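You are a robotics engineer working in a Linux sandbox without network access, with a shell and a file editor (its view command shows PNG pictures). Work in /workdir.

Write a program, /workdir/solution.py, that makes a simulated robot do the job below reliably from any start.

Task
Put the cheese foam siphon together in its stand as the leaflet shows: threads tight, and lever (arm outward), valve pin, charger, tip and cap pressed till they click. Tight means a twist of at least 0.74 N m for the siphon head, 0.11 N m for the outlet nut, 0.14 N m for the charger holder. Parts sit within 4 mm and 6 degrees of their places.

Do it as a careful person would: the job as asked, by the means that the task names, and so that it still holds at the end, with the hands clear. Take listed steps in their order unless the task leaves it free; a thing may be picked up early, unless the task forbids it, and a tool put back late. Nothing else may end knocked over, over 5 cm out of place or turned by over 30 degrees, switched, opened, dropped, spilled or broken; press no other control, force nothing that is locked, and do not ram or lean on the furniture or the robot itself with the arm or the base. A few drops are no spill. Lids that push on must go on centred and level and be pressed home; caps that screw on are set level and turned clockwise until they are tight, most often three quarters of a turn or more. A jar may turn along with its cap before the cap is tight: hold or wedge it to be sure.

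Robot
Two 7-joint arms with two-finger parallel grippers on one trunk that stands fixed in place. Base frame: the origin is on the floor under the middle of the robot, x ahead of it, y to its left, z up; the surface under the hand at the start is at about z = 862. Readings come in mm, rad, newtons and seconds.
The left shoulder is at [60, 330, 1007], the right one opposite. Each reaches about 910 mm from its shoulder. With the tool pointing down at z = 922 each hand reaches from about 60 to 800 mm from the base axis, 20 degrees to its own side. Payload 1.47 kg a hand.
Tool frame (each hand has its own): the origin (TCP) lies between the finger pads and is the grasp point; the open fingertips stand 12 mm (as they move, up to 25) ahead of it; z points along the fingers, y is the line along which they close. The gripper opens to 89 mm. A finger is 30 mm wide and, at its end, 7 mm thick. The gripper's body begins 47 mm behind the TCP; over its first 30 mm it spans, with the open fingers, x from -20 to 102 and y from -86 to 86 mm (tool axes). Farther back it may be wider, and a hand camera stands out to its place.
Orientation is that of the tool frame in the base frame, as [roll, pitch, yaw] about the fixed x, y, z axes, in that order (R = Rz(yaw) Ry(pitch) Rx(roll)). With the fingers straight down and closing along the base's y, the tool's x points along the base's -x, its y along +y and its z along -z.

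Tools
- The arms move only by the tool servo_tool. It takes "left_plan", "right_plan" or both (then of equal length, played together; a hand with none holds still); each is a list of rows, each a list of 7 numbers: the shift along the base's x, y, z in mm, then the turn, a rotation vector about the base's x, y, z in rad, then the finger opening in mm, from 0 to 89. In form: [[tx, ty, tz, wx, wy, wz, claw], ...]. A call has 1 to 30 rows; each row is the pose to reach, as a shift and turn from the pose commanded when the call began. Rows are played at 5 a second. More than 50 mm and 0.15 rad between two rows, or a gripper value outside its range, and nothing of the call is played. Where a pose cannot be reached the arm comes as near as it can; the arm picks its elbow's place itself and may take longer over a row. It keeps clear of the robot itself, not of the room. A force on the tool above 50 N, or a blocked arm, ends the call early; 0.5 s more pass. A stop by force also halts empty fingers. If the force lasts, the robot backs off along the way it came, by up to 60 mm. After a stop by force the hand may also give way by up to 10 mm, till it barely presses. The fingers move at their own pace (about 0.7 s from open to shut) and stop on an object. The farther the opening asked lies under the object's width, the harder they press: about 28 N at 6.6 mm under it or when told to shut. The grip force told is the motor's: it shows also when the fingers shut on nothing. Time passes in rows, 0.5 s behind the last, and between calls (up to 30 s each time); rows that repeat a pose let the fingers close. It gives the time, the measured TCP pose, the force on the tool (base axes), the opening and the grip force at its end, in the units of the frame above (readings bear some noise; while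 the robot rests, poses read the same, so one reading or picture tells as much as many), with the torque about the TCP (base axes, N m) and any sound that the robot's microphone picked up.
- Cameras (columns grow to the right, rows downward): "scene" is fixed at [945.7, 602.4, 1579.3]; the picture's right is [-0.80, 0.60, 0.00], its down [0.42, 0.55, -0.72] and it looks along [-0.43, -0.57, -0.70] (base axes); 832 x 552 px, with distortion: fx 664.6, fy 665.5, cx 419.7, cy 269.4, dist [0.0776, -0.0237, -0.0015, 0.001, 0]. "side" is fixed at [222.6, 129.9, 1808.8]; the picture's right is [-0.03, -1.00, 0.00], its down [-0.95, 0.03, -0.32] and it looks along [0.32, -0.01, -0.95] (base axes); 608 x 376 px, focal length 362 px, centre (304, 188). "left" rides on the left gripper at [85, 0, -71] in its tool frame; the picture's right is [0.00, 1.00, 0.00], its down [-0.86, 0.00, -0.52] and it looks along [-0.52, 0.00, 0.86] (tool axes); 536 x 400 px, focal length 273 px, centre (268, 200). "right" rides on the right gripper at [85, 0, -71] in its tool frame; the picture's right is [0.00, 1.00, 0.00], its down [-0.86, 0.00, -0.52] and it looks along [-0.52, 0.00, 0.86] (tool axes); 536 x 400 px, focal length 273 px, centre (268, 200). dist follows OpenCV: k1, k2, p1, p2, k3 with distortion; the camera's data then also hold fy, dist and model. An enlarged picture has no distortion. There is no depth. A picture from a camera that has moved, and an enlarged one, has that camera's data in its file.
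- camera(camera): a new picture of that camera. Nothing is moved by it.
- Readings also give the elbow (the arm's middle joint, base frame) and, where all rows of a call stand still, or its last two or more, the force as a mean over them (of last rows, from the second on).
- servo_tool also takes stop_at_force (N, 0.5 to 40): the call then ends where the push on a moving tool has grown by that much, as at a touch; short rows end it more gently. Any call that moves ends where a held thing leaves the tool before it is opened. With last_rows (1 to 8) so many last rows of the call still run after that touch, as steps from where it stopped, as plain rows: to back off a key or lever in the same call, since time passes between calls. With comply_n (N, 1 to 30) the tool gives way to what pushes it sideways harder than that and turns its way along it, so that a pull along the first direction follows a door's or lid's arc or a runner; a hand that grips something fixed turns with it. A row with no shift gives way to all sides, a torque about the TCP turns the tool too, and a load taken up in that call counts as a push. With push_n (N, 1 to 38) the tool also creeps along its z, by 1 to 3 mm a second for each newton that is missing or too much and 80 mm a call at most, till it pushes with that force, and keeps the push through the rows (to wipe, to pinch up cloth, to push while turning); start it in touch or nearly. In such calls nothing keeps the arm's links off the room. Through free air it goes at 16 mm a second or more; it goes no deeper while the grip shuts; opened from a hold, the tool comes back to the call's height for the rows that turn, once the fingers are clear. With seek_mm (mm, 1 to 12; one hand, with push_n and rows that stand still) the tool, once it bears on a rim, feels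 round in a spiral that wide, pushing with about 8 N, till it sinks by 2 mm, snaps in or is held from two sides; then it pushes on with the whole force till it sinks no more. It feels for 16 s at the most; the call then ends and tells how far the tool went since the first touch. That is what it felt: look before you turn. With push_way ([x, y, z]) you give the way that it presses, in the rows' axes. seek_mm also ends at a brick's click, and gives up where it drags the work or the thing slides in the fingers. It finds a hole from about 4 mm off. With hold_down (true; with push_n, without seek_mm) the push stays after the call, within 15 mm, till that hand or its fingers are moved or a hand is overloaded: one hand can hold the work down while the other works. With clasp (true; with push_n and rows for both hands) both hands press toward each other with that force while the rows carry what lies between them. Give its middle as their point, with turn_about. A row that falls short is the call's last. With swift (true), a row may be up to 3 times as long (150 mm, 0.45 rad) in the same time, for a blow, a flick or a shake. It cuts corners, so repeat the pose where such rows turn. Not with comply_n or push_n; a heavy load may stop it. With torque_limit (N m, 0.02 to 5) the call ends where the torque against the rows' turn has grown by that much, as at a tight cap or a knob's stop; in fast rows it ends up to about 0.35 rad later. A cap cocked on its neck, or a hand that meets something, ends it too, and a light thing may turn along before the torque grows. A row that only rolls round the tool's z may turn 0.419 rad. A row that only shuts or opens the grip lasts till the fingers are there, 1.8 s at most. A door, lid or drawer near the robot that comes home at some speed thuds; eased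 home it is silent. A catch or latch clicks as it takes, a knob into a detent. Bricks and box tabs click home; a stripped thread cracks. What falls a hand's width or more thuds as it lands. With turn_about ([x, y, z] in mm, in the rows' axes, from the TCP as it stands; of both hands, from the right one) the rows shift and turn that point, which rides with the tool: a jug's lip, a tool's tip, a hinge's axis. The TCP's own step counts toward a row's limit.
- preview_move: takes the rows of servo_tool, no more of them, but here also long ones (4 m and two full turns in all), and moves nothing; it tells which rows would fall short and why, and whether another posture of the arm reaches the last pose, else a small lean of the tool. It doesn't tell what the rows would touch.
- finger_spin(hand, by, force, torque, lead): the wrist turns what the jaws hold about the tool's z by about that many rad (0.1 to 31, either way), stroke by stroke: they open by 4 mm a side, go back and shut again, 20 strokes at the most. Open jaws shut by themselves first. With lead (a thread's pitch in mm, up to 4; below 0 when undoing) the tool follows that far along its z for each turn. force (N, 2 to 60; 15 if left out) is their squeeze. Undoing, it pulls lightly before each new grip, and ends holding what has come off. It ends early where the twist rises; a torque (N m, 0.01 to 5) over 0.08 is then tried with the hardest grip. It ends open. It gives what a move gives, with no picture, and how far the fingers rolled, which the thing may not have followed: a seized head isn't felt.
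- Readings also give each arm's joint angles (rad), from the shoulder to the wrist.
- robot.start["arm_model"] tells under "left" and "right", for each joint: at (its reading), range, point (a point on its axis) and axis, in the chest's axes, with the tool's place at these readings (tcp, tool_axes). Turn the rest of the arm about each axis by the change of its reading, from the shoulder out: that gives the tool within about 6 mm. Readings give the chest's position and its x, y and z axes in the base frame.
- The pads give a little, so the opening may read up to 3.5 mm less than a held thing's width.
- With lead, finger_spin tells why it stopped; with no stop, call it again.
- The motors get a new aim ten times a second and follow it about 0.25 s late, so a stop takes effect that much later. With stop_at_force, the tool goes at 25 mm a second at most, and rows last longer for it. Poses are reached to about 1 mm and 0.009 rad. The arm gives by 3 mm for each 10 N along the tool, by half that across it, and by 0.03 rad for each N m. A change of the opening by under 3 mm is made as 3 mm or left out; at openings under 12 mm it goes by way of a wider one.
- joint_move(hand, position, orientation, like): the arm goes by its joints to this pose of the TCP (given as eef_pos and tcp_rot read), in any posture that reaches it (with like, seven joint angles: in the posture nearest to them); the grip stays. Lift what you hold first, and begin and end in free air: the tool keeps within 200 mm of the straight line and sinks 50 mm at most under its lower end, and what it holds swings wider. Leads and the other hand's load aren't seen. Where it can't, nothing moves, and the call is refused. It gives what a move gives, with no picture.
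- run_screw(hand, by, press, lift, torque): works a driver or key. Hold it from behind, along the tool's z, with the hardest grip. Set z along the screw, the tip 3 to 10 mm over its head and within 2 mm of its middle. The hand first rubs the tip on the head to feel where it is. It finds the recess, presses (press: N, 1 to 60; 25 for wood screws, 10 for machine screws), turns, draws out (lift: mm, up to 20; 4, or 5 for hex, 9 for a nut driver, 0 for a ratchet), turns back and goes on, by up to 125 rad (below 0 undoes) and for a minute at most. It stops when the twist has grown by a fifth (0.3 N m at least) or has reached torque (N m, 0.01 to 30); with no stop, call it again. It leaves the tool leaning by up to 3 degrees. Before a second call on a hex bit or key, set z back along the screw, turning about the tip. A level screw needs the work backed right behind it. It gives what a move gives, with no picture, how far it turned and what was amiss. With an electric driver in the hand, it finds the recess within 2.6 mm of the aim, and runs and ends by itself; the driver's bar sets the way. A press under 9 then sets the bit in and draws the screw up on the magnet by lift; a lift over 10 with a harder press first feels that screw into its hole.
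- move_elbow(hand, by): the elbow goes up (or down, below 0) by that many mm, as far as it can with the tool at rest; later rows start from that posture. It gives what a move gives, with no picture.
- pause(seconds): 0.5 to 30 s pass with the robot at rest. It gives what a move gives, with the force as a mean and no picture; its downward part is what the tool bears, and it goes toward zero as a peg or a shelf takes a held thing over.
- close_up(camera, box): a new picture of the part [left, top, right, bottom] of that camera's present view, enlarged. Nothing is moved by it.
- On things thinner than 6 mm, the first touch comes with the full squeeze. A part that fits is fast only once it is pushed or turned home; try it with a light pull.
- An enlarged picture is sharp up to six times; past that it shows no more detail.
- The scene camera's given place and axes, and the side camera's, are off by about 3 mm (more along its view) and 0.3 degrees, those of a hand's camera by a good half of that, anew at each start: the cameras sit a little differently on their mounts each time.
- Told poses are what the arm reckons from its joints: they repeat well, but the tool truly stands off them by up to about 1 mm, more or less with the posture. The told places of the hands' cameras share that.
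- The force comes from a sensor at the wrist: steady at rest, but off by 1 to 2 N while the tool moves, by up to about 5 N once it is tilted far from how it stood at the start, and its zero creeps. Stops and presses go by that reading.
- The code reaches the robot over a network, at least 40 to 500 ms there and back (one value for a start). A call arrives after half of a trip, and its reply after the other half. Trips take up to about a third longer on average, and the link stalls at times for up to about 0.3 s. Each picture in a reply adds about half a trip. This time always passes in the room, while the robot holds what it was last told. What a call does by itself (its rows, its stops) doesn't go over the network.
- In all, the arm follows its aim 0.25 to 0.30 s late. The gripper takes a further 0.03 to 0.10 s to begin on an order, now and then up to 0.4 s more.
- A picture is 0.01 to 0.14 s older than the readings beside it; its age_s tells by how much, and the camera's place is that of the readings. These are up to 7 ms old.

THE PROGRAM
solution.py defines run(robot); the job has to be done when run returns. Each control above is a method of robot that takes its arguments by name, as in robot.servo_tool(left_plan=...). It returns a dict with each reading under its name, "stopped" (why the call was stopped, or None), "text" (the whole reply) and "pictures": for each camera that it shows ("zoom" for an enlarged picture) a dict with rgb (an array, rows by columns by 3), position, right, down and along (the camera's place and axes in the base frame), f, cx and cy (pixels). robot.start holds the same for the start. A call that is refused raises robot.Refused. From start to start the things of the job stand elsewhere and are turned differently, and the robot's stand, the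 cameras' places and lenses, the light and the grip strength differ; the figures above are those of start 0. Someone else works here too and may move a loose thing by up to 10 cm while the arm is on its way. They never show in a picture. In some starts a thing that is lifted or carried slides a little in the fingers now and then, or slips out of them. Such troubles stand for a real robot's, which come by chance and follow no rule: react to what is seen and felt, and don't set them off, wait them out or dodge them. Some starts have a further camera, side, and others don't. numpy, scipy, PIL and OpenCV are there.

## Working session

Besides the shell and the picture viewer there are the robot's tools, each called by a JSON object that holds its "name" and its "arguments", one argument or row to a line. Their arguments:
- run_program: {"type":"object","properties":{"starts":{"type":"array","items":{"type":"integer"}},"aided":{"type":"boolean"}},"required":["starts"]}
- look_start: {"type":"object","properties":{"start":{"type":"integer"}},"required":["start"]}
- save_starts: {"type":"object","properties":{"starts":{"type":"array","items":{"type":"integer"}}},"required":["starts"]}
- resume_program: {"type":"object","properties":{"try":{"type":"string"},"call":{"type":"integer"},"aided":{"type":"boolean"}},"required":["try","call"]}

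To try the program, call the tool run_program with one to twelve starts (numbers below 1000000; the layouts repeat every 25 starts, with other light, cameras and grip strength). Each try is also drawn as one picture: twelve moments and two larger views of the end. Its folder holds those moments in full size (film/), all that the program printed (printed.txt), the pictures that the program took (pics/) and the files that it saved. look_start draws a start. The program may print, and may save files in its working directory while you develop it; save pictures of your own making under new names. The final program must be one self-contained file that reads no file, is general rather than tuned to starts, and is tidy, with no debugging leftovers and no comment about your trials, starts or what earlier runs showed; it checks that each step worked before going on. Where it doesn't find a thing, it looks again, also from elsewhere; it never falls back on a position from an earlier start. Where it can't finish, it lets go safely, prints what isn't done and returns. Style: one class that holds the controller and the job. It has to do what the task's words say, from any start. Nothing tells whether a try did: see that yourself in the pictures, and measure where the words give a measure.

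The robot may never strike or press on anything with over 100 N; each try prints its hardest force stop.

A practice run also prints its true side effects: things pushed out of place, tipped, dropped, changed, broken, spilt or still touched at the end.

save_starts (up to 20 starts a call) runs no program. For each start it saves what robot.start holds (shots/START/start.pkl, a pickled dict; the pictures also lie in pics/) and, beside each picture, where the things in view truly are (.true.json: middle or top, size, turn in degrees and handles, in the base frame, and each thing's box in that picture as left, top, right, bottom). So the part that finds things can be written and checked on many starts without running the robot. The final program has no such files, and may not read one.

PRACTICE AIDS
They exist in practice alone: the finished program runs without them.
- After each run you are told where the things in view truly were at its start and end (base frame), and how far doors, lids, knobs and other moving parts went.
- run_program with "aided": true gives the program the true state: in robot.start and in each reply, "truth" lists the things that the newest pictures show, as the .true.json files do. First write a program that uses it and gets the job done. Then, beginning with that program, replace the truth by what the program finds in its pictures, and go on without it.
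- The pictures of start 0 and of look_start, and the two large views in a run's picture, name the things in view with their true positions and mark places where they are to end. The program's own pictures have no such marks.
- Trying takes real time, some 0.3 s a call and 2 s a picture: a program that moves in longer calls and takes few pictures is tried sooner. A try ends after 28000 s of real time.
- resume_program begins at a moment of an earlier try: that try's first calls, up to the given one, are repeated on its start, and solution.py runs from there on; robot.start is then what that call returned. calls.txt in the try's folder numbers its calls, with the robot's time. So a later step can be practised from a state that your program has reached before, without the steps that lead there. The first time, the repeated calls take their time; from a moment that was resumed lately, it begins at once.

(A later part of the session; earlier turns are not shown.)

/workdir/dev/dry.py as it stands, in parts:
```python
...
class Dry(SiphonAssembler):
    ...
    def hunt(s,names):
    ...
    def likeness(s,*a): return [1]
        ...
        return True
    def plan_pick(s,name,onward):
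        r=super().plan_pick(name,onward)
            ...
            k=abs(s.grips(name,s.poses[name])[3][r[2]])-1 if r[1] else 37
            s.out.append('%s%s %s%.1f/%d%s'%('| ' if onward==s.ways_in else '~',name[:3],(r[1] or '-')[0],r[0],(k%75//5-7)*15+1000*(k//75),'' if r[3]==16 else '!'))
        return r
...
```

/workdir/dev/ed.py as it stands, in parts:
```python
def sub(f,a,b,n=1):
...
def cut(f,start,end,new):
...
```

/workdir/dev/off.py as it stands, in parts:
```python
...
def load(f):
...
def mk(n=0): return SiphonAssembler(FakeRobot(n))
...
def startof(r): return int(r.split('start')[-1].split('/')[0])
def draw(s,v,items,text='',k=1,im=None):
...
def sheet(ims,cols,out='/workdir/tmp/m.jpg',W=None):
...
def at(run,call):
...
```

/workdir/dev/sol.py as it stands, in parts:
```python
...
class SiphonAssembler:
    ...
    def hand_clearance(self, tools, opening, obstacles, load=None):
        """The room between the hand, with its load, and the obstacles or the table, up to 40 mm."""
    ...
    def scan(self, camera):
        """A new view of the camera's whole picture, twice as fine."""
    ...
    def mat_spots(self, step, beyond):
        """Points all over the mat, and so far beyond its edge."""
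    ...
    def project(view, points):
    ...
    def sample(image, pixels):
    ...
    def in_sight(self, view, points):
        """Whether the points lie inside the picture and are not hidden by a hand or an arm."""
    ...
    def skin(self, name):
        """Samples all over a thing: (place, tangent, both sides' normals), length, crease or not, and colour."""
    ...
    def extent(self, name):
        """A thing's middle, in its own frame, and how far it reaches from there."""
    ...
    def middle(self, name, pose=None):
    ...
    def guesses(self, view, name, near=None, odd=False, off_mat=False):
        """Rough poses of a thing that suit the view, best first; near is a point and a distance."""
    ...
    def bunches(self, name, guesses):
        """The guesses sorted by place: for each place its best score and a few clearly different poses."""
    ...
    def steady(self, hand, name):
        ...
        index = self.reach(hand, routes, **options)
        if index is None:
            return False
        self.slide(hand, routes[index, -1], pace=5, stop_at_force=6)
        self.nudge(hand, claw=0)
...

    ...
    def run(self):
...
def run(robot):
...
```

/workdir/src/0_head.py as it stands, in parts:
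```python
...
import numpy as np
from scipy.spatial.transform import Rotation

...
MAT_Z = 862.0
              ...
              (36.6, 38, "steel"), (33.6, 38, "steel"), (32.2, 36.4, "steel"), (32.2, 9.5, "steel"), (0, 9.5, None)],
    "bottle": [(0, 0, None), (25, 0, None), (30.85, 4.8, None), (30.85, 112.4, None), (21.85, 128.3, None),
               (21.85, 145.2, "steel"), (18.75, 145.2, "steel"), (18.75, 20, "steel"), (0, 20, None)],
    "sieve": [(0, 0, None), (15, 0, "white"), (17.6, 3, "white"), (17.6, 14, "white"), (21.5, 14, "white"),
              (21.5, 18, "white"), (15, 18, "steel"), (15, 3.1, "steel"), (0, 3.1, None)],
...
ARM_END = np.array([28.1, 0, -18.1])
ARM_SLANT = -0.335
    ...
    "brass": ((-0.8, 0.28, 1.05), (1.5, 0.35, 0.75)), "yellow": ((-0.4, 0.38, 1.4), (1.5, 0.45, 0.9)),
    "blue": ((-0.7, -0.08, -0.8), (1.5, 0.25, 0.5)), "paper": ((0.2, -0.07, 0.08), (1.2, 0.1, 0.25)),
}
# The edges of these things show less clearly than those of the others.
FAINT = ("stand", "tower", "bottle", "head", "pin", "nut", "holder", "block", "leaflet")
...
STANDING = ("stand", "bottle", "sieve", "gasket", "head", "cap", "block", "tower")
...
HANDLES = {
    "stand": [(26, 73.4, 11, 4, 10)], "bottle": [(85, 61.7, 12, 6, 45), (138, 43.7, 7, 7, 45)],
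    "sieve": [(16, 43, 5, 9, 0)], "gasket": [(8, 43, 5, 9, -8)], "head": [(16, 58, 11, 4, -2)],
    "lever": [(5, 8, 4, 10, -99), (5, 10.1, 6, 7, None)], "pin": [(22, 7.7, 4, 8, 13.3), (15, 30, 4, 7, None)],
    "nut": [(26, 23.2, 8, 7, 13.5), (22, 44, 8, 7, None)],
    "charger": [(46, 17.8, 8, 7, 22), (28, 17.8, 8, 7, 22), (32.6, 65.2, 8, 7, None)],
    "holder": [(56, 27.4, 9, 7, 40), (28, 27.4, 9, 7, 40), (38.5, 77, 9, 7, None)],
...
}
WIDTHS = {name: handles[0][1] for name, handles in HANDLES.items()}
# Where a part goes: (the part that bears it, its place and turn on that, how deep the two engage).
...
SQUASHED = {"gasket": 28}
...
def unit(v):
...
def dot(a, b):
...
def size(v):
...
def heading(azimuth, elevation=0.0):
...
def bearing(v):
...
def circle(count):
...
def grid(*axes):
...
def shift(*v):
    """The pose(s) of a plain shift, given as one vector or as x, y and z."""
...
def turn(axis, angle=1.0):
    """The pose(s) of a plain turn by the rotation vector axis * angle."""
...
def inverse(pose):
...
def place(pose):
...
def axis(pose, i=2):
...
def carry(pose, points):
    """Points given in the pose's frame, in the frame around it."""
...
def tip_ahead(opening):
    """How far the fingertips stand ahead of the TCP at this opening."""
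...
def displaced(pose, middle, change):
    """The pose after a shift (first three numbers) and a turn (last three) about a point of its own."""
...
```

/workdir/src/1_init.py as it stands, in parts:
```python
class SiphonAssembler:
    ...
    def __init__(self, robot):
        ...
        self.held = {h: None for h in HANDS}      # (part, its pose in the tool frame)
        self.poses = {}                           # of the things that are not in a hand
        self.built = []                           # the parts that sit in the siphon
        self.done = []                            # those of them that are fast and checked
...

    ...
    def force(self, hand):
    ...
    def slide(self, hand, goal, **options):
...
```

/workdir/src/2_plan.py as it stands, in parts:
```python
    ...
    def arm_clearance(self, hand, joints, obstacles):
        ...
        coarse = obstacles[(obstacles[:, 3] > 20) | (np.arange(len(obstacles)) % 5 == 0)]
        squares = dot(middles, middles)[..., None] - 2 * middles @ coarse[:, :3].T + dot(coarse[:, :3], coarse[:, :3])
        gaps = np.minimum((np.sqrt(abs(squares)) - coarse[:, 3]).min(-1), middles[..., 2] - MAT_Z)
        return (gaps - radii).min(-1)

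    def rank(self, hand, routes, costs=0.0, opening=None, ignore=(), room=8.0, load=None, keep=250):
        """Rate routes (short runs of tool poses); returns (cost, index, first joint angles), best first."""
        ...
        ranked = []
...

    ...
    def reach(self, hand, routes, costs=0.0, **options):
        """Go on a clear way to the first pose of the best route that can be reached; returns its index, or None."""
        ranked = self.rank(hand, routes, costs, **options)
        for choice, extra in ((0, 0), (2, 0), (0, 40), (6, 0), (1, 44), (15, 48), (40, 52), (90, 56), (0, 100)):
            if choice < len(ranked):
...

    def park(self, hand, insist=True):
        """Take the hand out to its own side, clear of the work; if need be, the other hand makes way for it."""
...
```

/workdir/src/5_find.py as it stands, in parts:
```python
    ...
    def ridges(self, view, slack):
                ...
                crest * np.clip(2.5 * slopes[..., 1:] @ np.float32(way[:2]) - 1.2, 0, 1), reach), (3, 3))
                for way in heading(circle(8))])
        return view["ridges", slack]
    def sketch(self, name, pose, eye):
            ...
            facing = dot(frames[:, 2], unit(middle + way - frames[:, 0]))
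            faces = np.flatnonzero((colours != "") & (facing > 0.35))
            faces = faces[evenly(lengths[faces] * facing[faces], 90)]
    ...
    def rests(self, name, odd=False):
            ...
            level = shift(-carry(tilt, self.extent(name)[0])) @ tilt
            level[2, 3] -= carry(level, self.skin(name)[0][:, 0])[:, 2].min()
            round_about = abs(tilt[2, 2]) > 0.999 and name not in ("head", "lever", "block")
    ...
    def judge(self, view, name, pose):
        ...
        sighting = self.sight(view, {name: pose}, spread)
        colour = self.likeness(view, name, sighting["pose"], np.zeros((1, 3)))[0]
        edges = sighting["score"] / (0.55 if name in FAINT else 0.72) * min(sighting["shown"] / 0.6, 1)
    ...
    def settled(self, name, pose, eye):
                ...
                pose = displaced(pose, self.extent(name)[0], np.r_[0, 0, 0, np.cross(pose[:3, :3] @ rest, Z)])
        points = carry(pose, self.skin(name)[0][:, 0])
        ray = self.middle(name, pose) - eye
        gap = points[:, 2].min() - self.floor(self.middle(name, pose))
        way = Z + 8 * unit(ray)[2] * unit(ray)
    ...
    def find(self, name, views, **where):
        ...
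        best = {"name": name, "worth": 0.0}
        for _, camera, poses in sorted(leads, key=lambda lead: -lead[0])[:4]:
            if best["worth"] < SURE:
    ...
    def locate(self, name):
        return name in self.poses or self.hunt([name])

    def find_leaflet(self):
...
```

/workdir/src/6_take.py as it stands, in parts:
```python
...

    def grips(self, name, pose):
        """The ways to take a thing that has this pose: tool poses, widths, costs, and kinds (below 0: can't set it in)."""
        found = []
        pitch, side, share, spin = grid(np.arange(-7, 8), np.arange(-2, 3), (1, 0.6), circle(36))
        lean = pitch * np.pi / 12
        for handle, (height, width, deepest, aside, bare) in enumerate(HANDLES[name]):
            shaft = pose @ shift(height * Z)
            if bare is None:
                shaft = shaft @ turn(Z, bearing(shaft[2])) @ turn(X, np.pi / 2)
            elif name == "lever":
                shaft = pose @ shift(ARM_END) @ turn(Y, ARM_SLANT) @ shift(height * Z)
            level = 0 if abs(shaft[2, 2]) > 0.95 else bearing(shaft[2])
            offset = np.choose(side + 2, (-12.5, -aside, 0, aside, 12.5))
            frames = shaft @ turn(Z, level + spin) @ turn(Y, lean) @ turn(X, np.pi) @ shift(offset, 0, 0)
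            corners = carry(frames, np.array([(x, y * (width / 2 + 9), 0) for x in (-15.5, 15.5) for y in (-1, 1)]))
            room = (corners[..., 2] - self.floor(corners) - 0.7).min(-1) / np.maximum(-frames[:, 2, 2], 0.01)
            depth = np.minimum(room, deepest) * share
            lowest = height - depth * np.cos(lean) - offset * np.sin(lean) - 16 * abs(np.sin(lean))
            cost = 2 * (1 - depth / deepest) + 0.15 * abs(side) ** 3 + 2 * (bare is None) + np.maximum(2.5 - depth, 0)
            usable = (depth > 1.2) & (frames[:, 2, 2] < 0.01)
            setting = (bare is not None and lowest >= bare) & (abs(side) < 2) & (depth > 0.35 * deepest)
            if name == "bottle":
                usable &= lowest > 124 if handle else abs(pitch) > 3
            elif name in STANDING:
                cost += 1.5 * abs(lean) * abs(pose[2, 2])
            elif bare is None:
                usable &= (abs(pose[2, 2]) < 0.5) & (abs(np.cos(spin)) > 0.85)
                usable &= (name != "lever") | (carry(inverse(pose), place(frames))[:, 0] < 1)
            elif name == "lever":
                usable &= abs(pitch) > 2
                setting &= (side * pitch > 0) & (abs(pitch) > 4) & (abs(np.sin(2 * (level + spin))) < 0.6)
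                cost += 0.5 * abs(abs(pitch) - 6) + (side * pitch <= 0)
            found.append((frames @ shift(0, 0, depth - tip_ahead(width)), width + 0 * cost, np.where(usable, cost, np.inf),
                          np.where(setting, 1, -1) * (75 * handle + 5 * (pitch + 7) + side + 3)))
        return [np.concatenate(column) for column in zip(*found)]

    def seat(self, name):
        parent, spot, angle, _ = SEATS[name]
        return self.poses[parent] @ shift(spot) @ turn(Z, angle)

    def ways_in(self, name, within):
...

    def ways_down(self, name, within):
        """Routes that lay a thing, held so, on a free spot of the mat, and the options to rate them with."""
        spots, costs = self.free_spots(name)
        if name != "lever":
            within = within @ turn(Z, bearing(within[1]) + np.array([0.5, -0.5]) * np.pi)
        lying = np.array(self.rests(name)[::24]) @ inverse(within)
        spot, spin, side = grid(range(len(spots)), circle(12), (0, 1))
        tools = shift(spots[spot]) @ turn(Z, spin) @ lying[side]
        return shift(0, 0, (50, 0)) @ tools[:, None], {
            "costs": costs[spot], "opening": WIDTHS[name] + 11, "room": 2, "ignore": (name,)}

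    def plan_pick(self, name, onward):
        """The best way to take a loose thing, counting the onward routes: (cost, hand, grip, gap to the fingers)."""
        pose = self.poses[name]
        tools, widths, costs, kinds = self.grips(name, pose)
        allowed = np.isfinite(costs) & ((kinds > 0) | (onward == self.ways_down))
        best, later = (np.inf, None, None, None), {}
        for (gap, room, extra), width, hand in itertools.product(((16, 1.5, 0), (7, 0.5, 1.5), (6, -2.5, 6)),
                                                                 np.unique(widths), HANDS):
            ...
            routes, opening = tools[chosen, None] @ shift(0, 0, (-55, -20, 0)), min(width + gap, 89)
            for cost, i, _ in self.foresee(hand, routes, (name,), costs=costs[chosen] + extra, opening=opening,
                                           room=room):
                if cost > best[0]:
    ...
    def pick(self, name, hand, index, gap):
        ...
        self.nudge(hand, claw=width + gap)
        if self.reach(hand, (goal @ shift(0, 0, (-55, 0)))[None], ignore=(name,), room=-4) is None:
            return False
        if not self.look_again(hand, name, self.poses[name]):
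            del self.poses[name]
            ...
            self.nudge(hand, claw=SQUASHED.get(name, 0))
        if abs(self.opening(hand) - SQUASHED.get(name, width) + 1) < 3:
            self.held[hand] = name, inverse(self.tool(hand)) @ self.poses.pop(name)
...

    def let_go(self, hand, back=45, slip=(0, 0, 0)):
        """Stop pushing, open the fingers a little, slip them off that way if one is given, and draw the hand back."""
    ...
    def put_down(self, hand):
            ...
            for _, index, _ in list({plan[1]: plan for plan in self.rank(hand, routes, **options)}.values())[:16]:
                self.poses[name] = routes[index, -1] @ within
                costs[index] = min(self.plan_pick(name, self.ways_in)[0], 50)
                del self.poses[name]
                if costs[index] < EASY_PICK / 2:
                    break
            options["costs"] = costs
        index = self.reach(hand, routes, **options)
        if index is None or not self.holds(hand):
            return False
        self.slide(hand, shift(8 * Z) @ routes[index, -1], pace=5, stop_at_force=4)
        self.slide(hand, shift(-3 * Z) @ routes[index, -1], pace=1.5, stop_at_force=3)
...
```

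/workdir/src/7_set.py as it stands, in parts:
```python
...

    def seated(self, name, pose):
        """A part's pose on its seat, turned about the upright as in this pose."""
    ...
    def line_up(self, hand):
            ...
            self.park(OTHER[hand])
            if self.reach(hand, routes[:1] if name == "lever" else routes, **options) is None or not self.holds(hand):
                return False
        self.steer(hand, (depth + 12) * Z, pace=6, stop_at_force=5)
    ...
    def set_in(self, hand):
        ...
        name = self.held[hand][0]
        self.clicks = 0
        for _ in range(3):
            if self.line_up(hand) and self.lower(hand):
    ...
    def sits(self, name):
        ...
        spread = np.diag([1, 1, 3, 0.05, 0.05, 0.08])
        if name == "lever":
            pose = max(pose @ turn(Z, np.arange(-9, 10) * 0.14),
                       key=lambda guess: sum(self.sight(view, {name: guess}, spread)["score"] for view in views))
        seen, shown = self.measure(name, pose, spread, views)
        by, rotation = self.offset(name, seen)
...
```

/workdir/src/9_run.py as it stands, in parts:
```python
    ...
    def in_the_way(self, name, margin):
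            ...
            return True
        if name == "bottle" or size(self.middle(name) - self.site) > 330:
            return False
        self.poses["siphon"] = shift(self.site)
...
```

View /workdir/tmp/m.jpg

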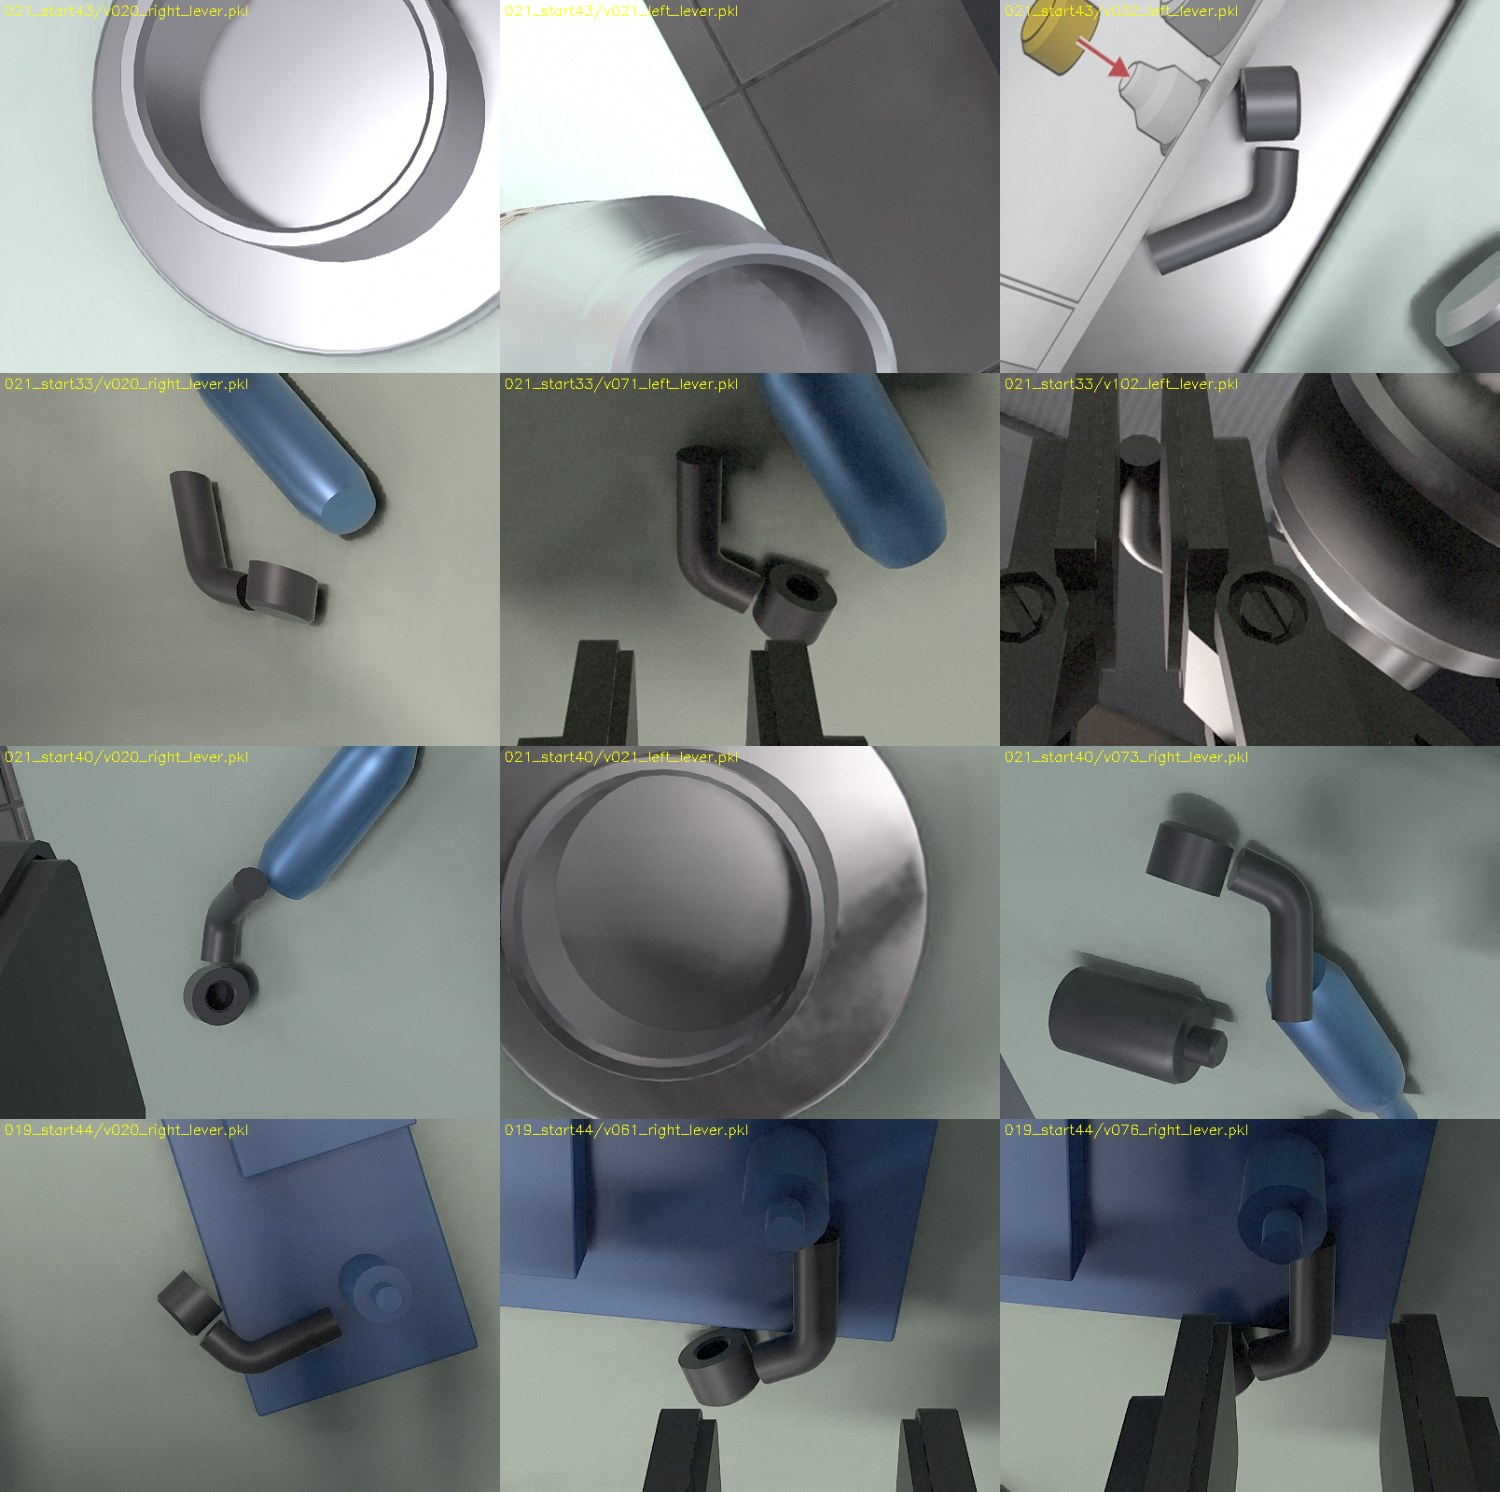

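```bash
cd /workdir && cat > tmp/mem.py <<'E'
import sys; sys.path.insert(0,'/workdir/dev')
from dry import *
import resource,tracemalloc
tracemalloc.start()
peaks={}
for m in 'hand_clearance arm_clearance posture gaps grips free_spots'.split():
    def w(s,*a,m=m,**k):
        c=tracemalloc.get_traced_memory()[0]; tracemalloc.reset_peak()
        r=getattr(SiphonAssembler,m)(s,*a,**k)
        p=tracemalloc.get_traced_memory()[1]
        peaks[m]=max(peaks.get(m,(0,0)),(round((p-c)/1e6),round(p/1e6)))
        return r
    setattr(Dry,m,w)
print(resource.getrusage(0).ru_maxrss/1000)
s=Dry(6); s.run(); print(peaks,resource.getrusage(0).ru_maxrss/1000)
E
OMP_NUM_THREADS=1 python3 tmp/mem.py
```

```text
80.128
The siphon is put together.
{'posture': (6, 23), 'hand_clearance': (120, 135), 'arm_clearance': (446, 462), 'gaps': (41, 50), 'grips': (7, 24), 'free_spots': (32, 48)} 568.356
```

```bash
cd /workdir && cat dev/ed.py
```

```text
def sub(f,a,b,n=1):
    f='/workdir/'+f; t=open(f).read(); assert a in t,(f,a); open(f,'w').write(t.replace(a,b) if n==0 else t.replace(a,b,n))
def cut(f,start,end,new):
    f='/workdir/'+f; t=open(f).read(); i=t.index(start); j=t.index(end,i+1) if end else len(t); open(f,'w').write(t[:i]+new+t[j:])
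```

```bash
cd /workdir && cat > tmp/e.py <<'E'
import sys; sys.path.insert(0,'/workdir/dev')
from ed import *
H='src/0_head.py'
sub(H,'from scipy.spatial.transform','from scipy.spatial.distance import cdist\nfrom scipy.spatial.transform')
cut(H,'    "bottle": [(0, 0, None), (25','    "sieve": [(0','''    "bottle": [(0, 0, None), (25, 0, None), (30.85, 4.8, "mirror"), (30.85, 112.4, None), (21.85, 128.3, None),
               (21.85, 145.2, "steel"), (18.75, 145.2, "hollow"), (18.75, 20, "steel"), (0, 20, None)],
''')
sub(H,'''"paper": ((0.2, -0.07, 0.08), (1.2, 0.1, 0.25)),
''','''"paper": ((0.2, -0.07, 0.08), (1.2, 0.1, 0.25)),
    "mirror": ((-0.5, -0.10, 0.0), (2.0, 0.07, 0.2)), "hollow": ((-1.4, -0.06, 0.0), (1.1, 0.1, 0.25)),
''')
sub(H,'''    "lever": [(5, 8, 4, 10, -99), (5, 10.1, 6, 7, None)], "pin": [(22, 7.7, 4, 8, 13.3), (15, 30, 4, 7, None)],
    "nut": [(26, 23.2, 8, 7, 13.5), (22, 44, 8, 7, None)],
''','''    "lever": [(5, 8, 4, 10, -99), (14, 8, 4, 7, 99), (5, 10.1, 6, 7, None), (23.3, 46.7, 5, 5, None)],
    "pin": [(22, 7.7, 4, 8, 13.3), (15, 30, 4, 7, None)], "nut": [(26, 23.2, 8, 7, 13.5), (22, 44, 8, 7, None)],
''')
sub(H,'WIDTHS = {','''# The axes of the lever's handles: (where each begins, its turn about y).
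LEVER_AXES = [(ARM_END, ARM_SLANT), (ARM_END, ARM_SLANT), ((0, 0, 0), 0), ((31.9, 0, -16.8), -0.983)]
WIDTHS = {''')
I='src/1_init.py'
sub(I,"        self.poses = {}  ","        self.gripped = {}                         # the opening with which each hand took its part\n        self.poses = {}  ")
P='src/2_plan.py'
cut(P,'        squares = dot(middles','        return (gaps - radii)','''        gaps = np.column_stack([np.minimum((cdist(points, coarse[:, :3]) - coarse[:, 3]).min(1), points[:, 2] - MAT_Z)
                                for points in middles.swapaxes(0, 1)])
''')
sub(P,'keep=250','keep=100')
cut(P,'        ranked = self.rank(hand, routes, costs, **options)\n        for choice','    def park','''        ranked, loaded = self.rank(hand, routes, costs, **options), bool(self.held[hand])
        for choice, extra in ((0, 0), (2, 0), (0, 40), (6, 0), (1, 44), (15, 48), (40, 52), (90, 56), (0, 100)):
            path = choice < len(ranked) and self.find_path(hand, np.array(ranked[choice][2]), extra)
            if not path:
                continue
            arrived = all(self.swing(hand, joints) for joints in path)
            if self.holds(hand) != loaded:
                break
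            if size(self.force(hand)) > 16:
                self.nudge(hand, 30 * unit(self.force(hand)), pace=10)
                break
            if arrived:
                return ranked[choice][1]
        return None

''')
F='src/5_find.py'
sub(F,'(facing > 0.35))','(facing > np.where(colours == "mirror", 0.8, 0.35)))')
sub(F,'''                for way in heading(circle(8))])''','''                .astype(np.float16) for way in heading(circle(8))])''')
sub(F,'''        colour = self.likeness(view, name, sighting["pose"], np.zeros((1, 3)))[0]''','''        colour = 1 if name == "bottle" else self.likeness(view, name, sighting["pose"], np.zeros((1, 3)))[0]''')
T='src/6_take.py'
cut(T,'    def grips','    def seat','''    def grips(self, name, pose):
        """The ways to take a thing that has this pose: tool poses, widths, costs, and kinds (below 0: can't set it in)."""
        found = []
        pitch, side, share, spin = grid(np.arange(-11, 13), np.arange(-2, 3), (1, 0.6), circle(36))
        lean = pitch * np.pi / 12
        for handle, (height, width, deepest, aside, bare) in enumerate(HANDLES[name]):
            foot, slant = LEVER_AXES[handle] if name == "lever" else (0 * Z, 0)
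            shaft = pose @ shift(foot) @ turn(Y, slant) @ shift(height * Z)
            upright = shaft[2, 2]
            if bare is None:
                shaft = shaft @ turn(Z, bearing(shaft[2])) @ turn(X, np.pi / 2)
            level = 0 if abs(shaft[2, 2]) > 0.95 else bearing(shaft[2])
            offset = np.choose(side + 2, (-12.5, -aside, 0, aside, 12.5))
            frames = shaft @ turn(Z, level + spin) @ turn(Y, lean) @ turn(X, np.pi) @ shift(offset, 0, 0)
            corners = carry(frames, np.array([(x, y * (width / 2 + 9), 0) for x in (-15.5, 15.5) for y in (-1, 1)]))
            room = (corners[..., 2] - self.floor(corners) - 0.7).min(-1) / np.maximum(-frames[:, 2, 2], 0.01)
            depth = np.minimum(room, deepest) * share
            tools = frames @ shift(0, 0, depth - tip_ahead(width))
            lowest = height - depth * np.cos(lean) - offset * np.sin(lean) - 16 * abs(np.sin(lean))
            cost = 2 * (1 - depth / deepest) + 0.15 * abs(side) ** 3 + np.maximum(2.5 - depth, 0)
            usable = (depth > 1.2) & (frames[:, 2, 2] < 0.01)
            setting = (bare is not None and lowest >= bare) & (abs(side) < 2) & (depth > 0.35 * deepest) & (abs(pitch) < 8)
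            if bare is None:
                usable &= (abs(upright) < 0.5) & (abs(np.cos(spin)) > 0.85) & (abs(pitch) < 8)
                cost += 2 + 3 * abs(np.sin(spin))
            elif name == "bottle":
                usable &= lowest > 124 if handle else abs(pitch) > 3
                cost += handle * (1 + 9 * (upright < 0.5))
            elif name == "lever":
                setting &= (side * pitch > 0) & (abs(pitch) > 4) & (abs(np.sin(2 * (level + spin))) < 0.6)
                cost += 0.5 * np.minimum(abs(abs(pitch) - 6), 3) + (side * pitch <= 0)
            elif name in STANDING:
                cost += 1.5 * abs(lean) * max(upright, 0)
            if name == "lever" and usable.any():
                usable[usable] = self.hand_clearance(tools[usable], width + 3, self.balls_at(name, pose)) > 0
            for failed in self.misses:
                cost += 3 * (size(place(tools - failed)) < 8) * (np.sum((tools * failed)[:, :3, :3], (1, 2)) > 2.8)
            found.append((tools, width + 0 * cost, np.where(usable, cost, np.inf),
                          np.where(setting, 1, -1) * (120 * handle + 5 * (pitch + 11) + side + 3)))
        return [np.concatenate(column) for column in zip(*found)]

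''')
sub(I,"        self.clicks = 0\n","        self.misses = []                          # tool poses where a grip has failed\n        self.clicks = 0\n")
sub(T,'''            for cost, i, _ in self.foresee(hand, routes, (name,), costs=costs[chosen] + extra, opening=opening,
                                           room=room):''','''            for cost, i, _ in self.foresee(hand, routes, {name} - {"lever"}, costs=costs[chosen] + extra,
                                           opening=opening, room=room):''')
cut(T,'    def ways_down','    def plan_pick','''    def ways_down(self, name, within):
        """Routes that lay a thing, held so, on a free spot of the mat, and the options to rate them with."""
        spots, costs = self.free_spots(name)
        sides = within if name == "lever" else within @ turn(Z, bearing(within[1]) + np.array([0.5, -0.5]) * np.pi)
        level = np.array(self.rests(name)[::24]) @ inverse(sides)
        lying, tilts = list(level), [0, 0]
        for tool in level[level[:, 2, 2] > -0.5]:       # too flat for the hand: the thing is left to topple
            tilts.append(np.arccos(max(-tool[2, 2], -1)) - 0.9)
            tool = displaced(tool, carry(within, self.extent(name)[0]),
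                             np.r_[0, 0, 0, tilts[-1] * unit(np.cross(Z, axis(tool) + 0.001 * axis(tool, 0)))])
            lying.append(shift(-carry(tool @ within, self.skin(name)[0][:, 0])[:, 2].min() * Z) @ tool)
        spot, spin, way = grid(range(len(spots)), circle(12), range(len(lying)))
        tools = shift(spots[spot]) @ turn(Z, spin) @ np.array(lying)[way]
        return shift(0, 0, (50, 0)) @ tools[:, None], {
            "costs": costs[spot] + 6 * np.array(tilts)[way] + 3 * (way > 1), "opening": WIDTHS[name] + 11, "room": 2,
            "ignore": (name,)}

''')
cut(T,'        if self.reach(hand, (goal @ shift(0, 0, (-55, 0)))','        if not self.look_again','''        if self.reach(hand, (goal @ shift(0, 0, (-55, 0)))[None], ignore=(name,), room=-6) is None:
            self.misses.append(goal)
            return False
''')
cut(T,'        if abs(self.opening(hand) - SQUASHED.get(name, width) + 1) < 3','    def let_go','''        if abs(self.opening(hand) - SQUASHED.get(name, width) + 1) > 3:
            self.misses.append(goal)
            self.nudge(hand, claw=width + gap)
            self.nudge(hand, -55 * axis(goal))
            return False
        self.held[hand] = name, inverse(self.tool(hand)) @ self.poses.pop(name)
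        self.gripped[hand] = self.opening(hand)
        self.nudge(hand, 14 * Z if name == "stand" else 60 * unit(2 * Z - axis(goal)), pace=10)
        return self.holds(hand)

    def holds(self, hand):
        """Whether the hand still has its part as it took it; one that has slipped is set free and forgotten."""
        if self.held[hand] and (self.opening(hand) < self.gripped[hand] - 4 or self.state[hand + "_grasp_force"] < 1):
            self.held[hand] = None
            self.nudge(hand, claw=self.gripped[hand] + 8)
            self.nudge(hand, -45 * axis(self.tool(hand)), pace=15)
        return bool(self.held[hand])

''')
sub(T,'''        if index is None or not self.holds(hand):
            return False
        self.slide(hand, shift(8 * Z)''','''        if index is None:
            return False
        self.slide(hand, shift(8 * Z)''')
sub(T,'''        self.poses[name] = routes[index, -1] @ within
        return True
''','''        self.poses[name] = routes[index, -1] @ within
        if min(size(rest[2, :3] - self.poses[name][2, :3]) for rest in self.rests(name)) > 0.1 and name in (*STANDING, "lever"):
            self.hunt([name])
        return True
''')
S='src/7_set.py'
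sub(S,'''            if self.reach(hand, routes[:1] if name == "lever" else routes, **options) is None or not self.holds(hand):
''','''            if name == "lever":
                routes, options["room"] = routes[:1], -2
            if self.reach(hand, routes, **options) is None:
''')
R='src/9_run.py'
sub(R,'''        if name == "bottle" or size(self.middle(name) - self.site) > 330:
''','''        if name == "bottle":
''')
sub('dev/dry.py',"(k%75//5-7)*15+1000*(k//75)","(k%120//5-11)*15+1000*(k//120)")
sub('dev/dry.py',"else 37","else 57")
E
python3 tmp/e.py && dev/mk && grep -h "seen bottle" runs/0{17,18,19,20,21}_*/printed.txt | tr -s ' ' | python3 -c "
import sys,re
T=[];F=[]
for l in sys.stdin:
    m=re.search(r'score ([\d.]+) shown ([\d.]+).*err \[(.*?)\]',l)
    if m: (T if max(abs(float(x)) for x in m[3].split())<12 else F).append(float(m[1]))
print(sorted(T)[:12],sorted(F)[-12:])
"
cat > tmp/l.py <<'E'
import sys; sys.path.insert(0,'/workdir/dev')
from off import *
def desc(s,name,r):
    if not r[1]: return r
    T,W,C,K=s.grips(name,s.poses[name]); k=abs(K[r[2]])-1; t=T[r[2]]
    return 'cost %.1f %s gap %d handle %d pitch %d side %d own %.1f'%(r[0],r[1],r[3],k//120,k%120//5-11,k%5-2,C[r[2]]),'z',axis(t).round(2),'tip',carry(t,tip_ahead(W[r[2]])*Z).round(1),'room %.1f'%s.hand_clearance(t[None],min(W[r[2]]+r[3],89),s.obstacles(r[1],(name,)))[0]
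if __name__=='__main__':
  for r,c in (('021_start43',270),('021_start33',282),('021_start40',None),('019_start44',None),('021_start42',None)):
    if c is None: c=int(re.search(r'===== lever call (\d+)',open('runs/%s/printed.txt'%r).read())[1])
    s=at(r,c)
    for f in (s.ways_in,s.ways_down):
        t=time.time(); p=s.plan_pick('lever',f); print(r,f.__name__,*desc(s,'lever',p),'%.1fs'%(time.time()-t))
E
OMP_NUM_THREADS=1 python3 tmp/l.py
```

```text
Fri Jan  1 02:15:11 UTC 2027
[0.44, 0.44, 0.45, 0.46, 0.47, 0.47, 0.48, 0.5, 0.51, 0.52, 0.52, 0.52] [0.17, 0.18, 0.18, 0.18, 0.18, 0.19, 0.19, 0.19, 0.2, 0.21, 0.22, 0.26]
021_start43 ways_in inf None None None 0.2s
021_start43 ways_down cost 12.2 right gap 6 handle 1 pitch 4 side 2 own 2.9 z [ 0.31  0.39 -0.87] tip [749.5  23.1 858.4] room -1.7 1.0s
021_start33 ways_in cost 11.4 left gap 6 handle 0 pitch 5 side 1 own 3.0 z [ 0.2   0.16 -0.97] tip [665.3 130.6 867.6] room -2.0 0.3s
021_start33 ways_down cost 5.2 left gap 16 handle 3 pitch -6 side -1 own 2.2 z [-0. -0. -1.] tip [648.  109.5 862.9] room 11.3 2.8s
021_start40 ways_in cost 5.6 right gap 16 handle 0 pitch -7 side -1 own 0.7 z [ 0.25 -0.57 -0.78] tip [309.2 -64.3 880.5] room 3.8 0.7s
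021_start40 ways_down cost 6.9 right gap 16 handle 3 pitch 6 side 2 own 3.7 z [ 0.17  0.03 -0.98] tip [282.9 -49.  869.2] room 2.7 9.1s
019_start44 ways_in inf None None None 0.3s
019_start44 ways_down cost 6.4 right gap 16 handle 3 pitch 7 side -2 own 3.2 z [-0.25 -0.08 -0.97] tip [ 359.4 -233.1  868.3] room 1.5 5.2s
021_start42 ways_in inf None None None 0.2s
021_start42 ways_down inf None None None 0.5s
```

```bash
cd /workdir && cat > tmp/l2.py <<'E'
import sys; sys.path.insert(0,'/workdir/dev'); sys.path.insert(0,'/workdir/tmp')
from l import *
s=at('021_start43',270); v=load('runs/021_start43/v032_left_lever.pkl')
p=s.plan_pick('lever',s.ways_down); T,W,C,K=s.grips('lever',s.poses['lever'])
def fingers(t,w):
    z=tip_ahead(w); x=np.linspace(-15.5,15.5,40)
    return np.concatenate([np.c_[x,0*x+sg*(w/2+d),0*x+z] for sg in(1,-1) for d in(0,6.5)])
edge=np.c_[np.full(1300,187.5),np.linspace(-330,330,1300),np.zeros(1300)]
foot=np.c_[np.zeros(800),np.linspace(-210,210,800),np.ones(800)]
im=draw(s,v,[('lever',s.poses['lever'],(0,255,0)),(edge,s.mat,(255,0,0)),(foot,s.poses['leaflet'],(0,0,255)),(fingers(T[p[2]],W[p[2]]+p[3]),T[p[2]],(0,200,255))],k=1.5)
cv2.imwrite('tmp/m.jpg',im)
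ok=np.flatnonzero((W>40)&np.isfinite(C)); print(len(ok))
g=s.hand_clearance(T[ok],53,s.obstacles('right',('lever','left')))
for i in np.argsort(-g)[:6]: print(g[i],C[ok[i]],axis(T[ok[i]]),carry(T[ok[i]],tip_ahead(46.7)*Z))
b=s.balls_at('lever',s.poses['lever']); print((carry(inverse(s.poses['leaflet']),b[:,:3])[:,0]+b[:,3]).max())
E
python3 tmp/l2.py
```

```text
40
1.4109675372478954 2.95 [-0.  0. -1.] [741.8    4.06 852.9 ]
1.4109675372478954 2.15 [-0.  0. -1.] [741.8    4.06 850.9 ]
-2.4508750210951007 4.778834067753836 [ 0.26 -0.01 -0.97] [747.11   3.88 854.71]
-3.5177811629913514 2.0 [-0.  0. -1.] [746.79   3.9  850.9 ]
-3.5177811629913514 2.8 [-0.  0. -1.] [746.79   3.9  852.9 ]
-5.909243950792944 4.491913832441596 [ 0.26 -0.01 -0.97] [752.02   3.72 855.7 ]
-2.8243714836184495
```

View /workdir/tmp/m.jpg

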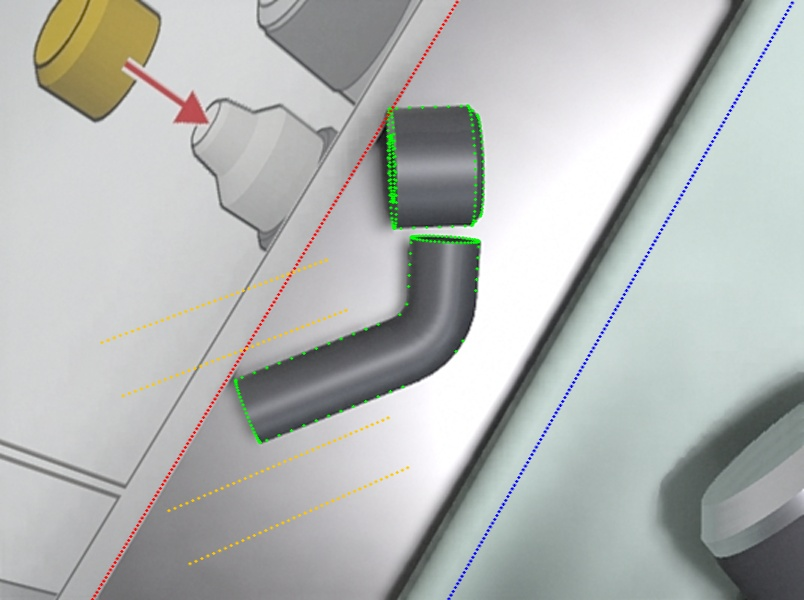

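```bash
cd /workdir && cat > tmp/bo.py <<'E'
import sys; sys.path.insert(0,'/workdir/dev')
from off import *
out=[]
def one(r,fs,**k):
    s=mk(startof(r)); leads=[]; t=None
    for f in fs:
        v=load(f); s.mat=v['mat']; s.poses={}
        sp=s.mat_spots(6,-15); s.mat_colour[v['camera']]=np.median(s.sample(v['rgb'],s.project(v,sp[s.in_sight(v,sp)])[None])[0],0).astype(np.float32)
        t=v['truth'].get('bottle')
        leads+=[(sc,size(s.middle('bottle',p[0])-t['centre'])) for sc,p in s.bunches('bottle',s.guesses(v,'bottle',**k))]
    leads.sort(reverse=True); rank=[i for i,l in enumerate(leads) if l[1]<25]
    return '%s:%s'%(r[5:].replace('_start','/'),'%d(%.2f/%.2f)'%(rank[0],leads[rank[0]][0],max([l[0] for l in leads if l[1]>=25],default=0)) if rank else 'NONE')
for r in sorted(glob.glob('runs/00[67]_*')+glob.glob('runs/019_*')+glob.glob('runs/021_*')):
    fs=sorted(glob.glob(r+'/v*_scan.pkl'))
    if not fs: continue
    fs=fs[:2] if '/00' in r else fs[1:3]
    print(one(r,fs),end=' ',flush=True)
print()
fs=sorted(glob.glob('runs/021_start35/v*_scan.pkl'))
for i in range(4,14,2): print(fs[i][-24:],one('runs/021_start35',fs[i:i+2]))
fs=sorted(glob.glob('runs/021_start44/v*_scan.pkl'))
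for i in range(3,9,2):
    t=time.time(); print(fs[i][-24:],one('runs/021_start44',fs[i:i+2],odd=True,off_mat=True),one('runs/021_start44',fs[i:i+2],odd=True),time.time()-t)
E
OMP_NUM_THREADS=1 python3 tmp/bo.py
```

```text
019/27:0(0.33/0.28) 019/30:0(0.25/0.17) 019/31:1(0.36/0.36) 019/33:0(0.38/0.18) 019/34:0(0.46/0.15) 019/35:0(0.56/0.17) 019/38:0(0.56/0.15) 019/39:0(0.39/0.17) 019/40:0(0.41/0.26) 019/42:0(0.34/0.25) 019/43:0(0.45/0.16) 019/44:0(0.39/0.30) 021/30:0(0.25/0.17) 021/31:0(0.45/0.39) 021/33:0(0.39/0.17) 021/35:0(0.59/0.17) 021/40:0(0.41/0.26) 021/42:0(0.34/0.22) 021/43:0(0.50/0.16) 021/44:0(0.37/0.32) 
art35/v042_left_scan.pkl 021/35:1(0.22/0.30)
art35/v057_left_scan.pkl 021/35:6(0.15/0.21)
art35/v072_left_scan.pkl 021/35:NONE
art35/v092_left_scan.pkl 021/35:0(0.50/0.17)
art35/v138_left_scan.pkl 021/35:2(0.14/0.17)
art44/v034_left_scan.pkl 021/44:0(0.40/0.38) 021/44:NONE 13.999637365341187
art44/v048_left_scan.pkl 021/44:NONE 021/44:NONE 12.04080319404602
art44/v068_left_scan.pkl 021/44:NONE 021/44:NONE 9.378713846206665
```

```bash
cd /workdir && dev/dryall 5 8 14 15 17 19 10 2
```

```text
8 ~cap r1.6/0 [504.  60.] ....| lev -inf/0! ~lev l5.2/2910 .......calls 406 81s
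5 [480. -24.] ....| lev r11.9/90! ~lev r4.6/1910 | lev l3.0/90 ......calls 393 88s
14 [475. -26.] ....| lev -inf/0! ~lev r4.9/2105 ...| cha l3.8/-90 ...calls 397 81s
15 ~gas r1.2/0 ~nut r2.0/-90 [504.  70.] ...........calls 400 94s
17 ~hol l1.8/-90 ~tip l2.0/-90 ~cap r2.4/0 [445. -75.] ....| lev -inf/0! ~lev l8.7/30 .......calls 428 81s
19 ....| lev r4.1/-90! ......calls 347 75s
10 .....| pin -inf/0! ~pin r2.1/-90 ......calls 374 70s
2 [518. -85.] .......| cha r8.4/75! ~cha r1.8/1090 ....calls 389 69s
```

```bash
cd /workdir && cat > tmp/e.py <<'E'
import sys; sys.path.insert(0,'/workdir/dev')
from ed import *
sub('src/1_init.py',"        self.built = []  ","        self.lost = {}                            # about where parts that slipped have come down\n        self.built = []  ")
sub('src/6_take.py','''            self.held[hand] = None
            self.nudge(hand, claw=self.gripped[hand] + 8)
''','''            (name, within), self.held[hand] = self.held[hand], None
            pose = self.tool(hand) @ within
            self.lost[name] = shift((MAT_Z - self.bottom(name, pose)) * Z) @ pose
            self.nudge(hand, claw=self.gripped[hand] + 8)
''')
sub('src/6_take.py','shift(-carry(tool @ within, self.skin(name)[0][:, 0])[:, 2].min() * Z)','shift(-self.bottom(name, tool @ within) * Z)')
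F='src/5_find.py'
sub(F,'level[2, 3] -= carry(level, self.skin(name)[0][:, 0])[:, 2].min()','level[2, 3] -= self.bottom(name, level)')
sub(F,'''        points = carry(pose, self.skin(name)[0][:, 0])
        ray''','''        ray''')
sub(F,'gap = points[:, 2].min() - self.floor','gap = self.bottom(name, pose) - self.floor')
sub('src/4_fit.py','''self.extent(name)[0])
''','''self.extent(name)[0])

    def bottom(self, name, pose):
        return carry(pose, self.skin(name)[0][:, 0])[:, 2].min()
''')
sub(F,'''        return name in self.poses or self.hunt([name])
''','''        """Tells whether a thing's place is known, after looking for it if need be."""
        if name in self.lost and name not in self.poses:
            self.examine(name, self.lost.pop(name))
        return name in self.poses or self.hunt([name])
''')
sub(F,'key=lambda lead: -lead[0])[:4]','key=lambda lead: -lead[0])[:6]')
E
python3 tmp/e.py; tail -9 src/4_fit.py; dev/mk e7; python3 - <<'E'
import sys; sys.path.insert(0,'/workdir/dev')
from off import *
sheet([draw(None,load(f),[],f[-24:]) for f in sorted(glob.glob('runs/021_start35/v0[57][83]_*scan.pkl')+glob.glob('runs/021_start44/v0[46][9]_*scan.pkl'))],2,W=700)
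E
```

```text
        carried = {load[0]: self.tool(hand) @ load[1] for hand, load in self.held.items() if load}
        return {**self.poses, **carried}

    def middle(self, name, pose=None):
        return carry(self.poses[name] if pose is None else pose, self.extent(name)[0])

    def bottom(self, name, pose):
        return carry(pose, self.skin(name)[0][:, 0])[:, 2].min()

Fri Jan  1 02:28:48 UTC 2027
```

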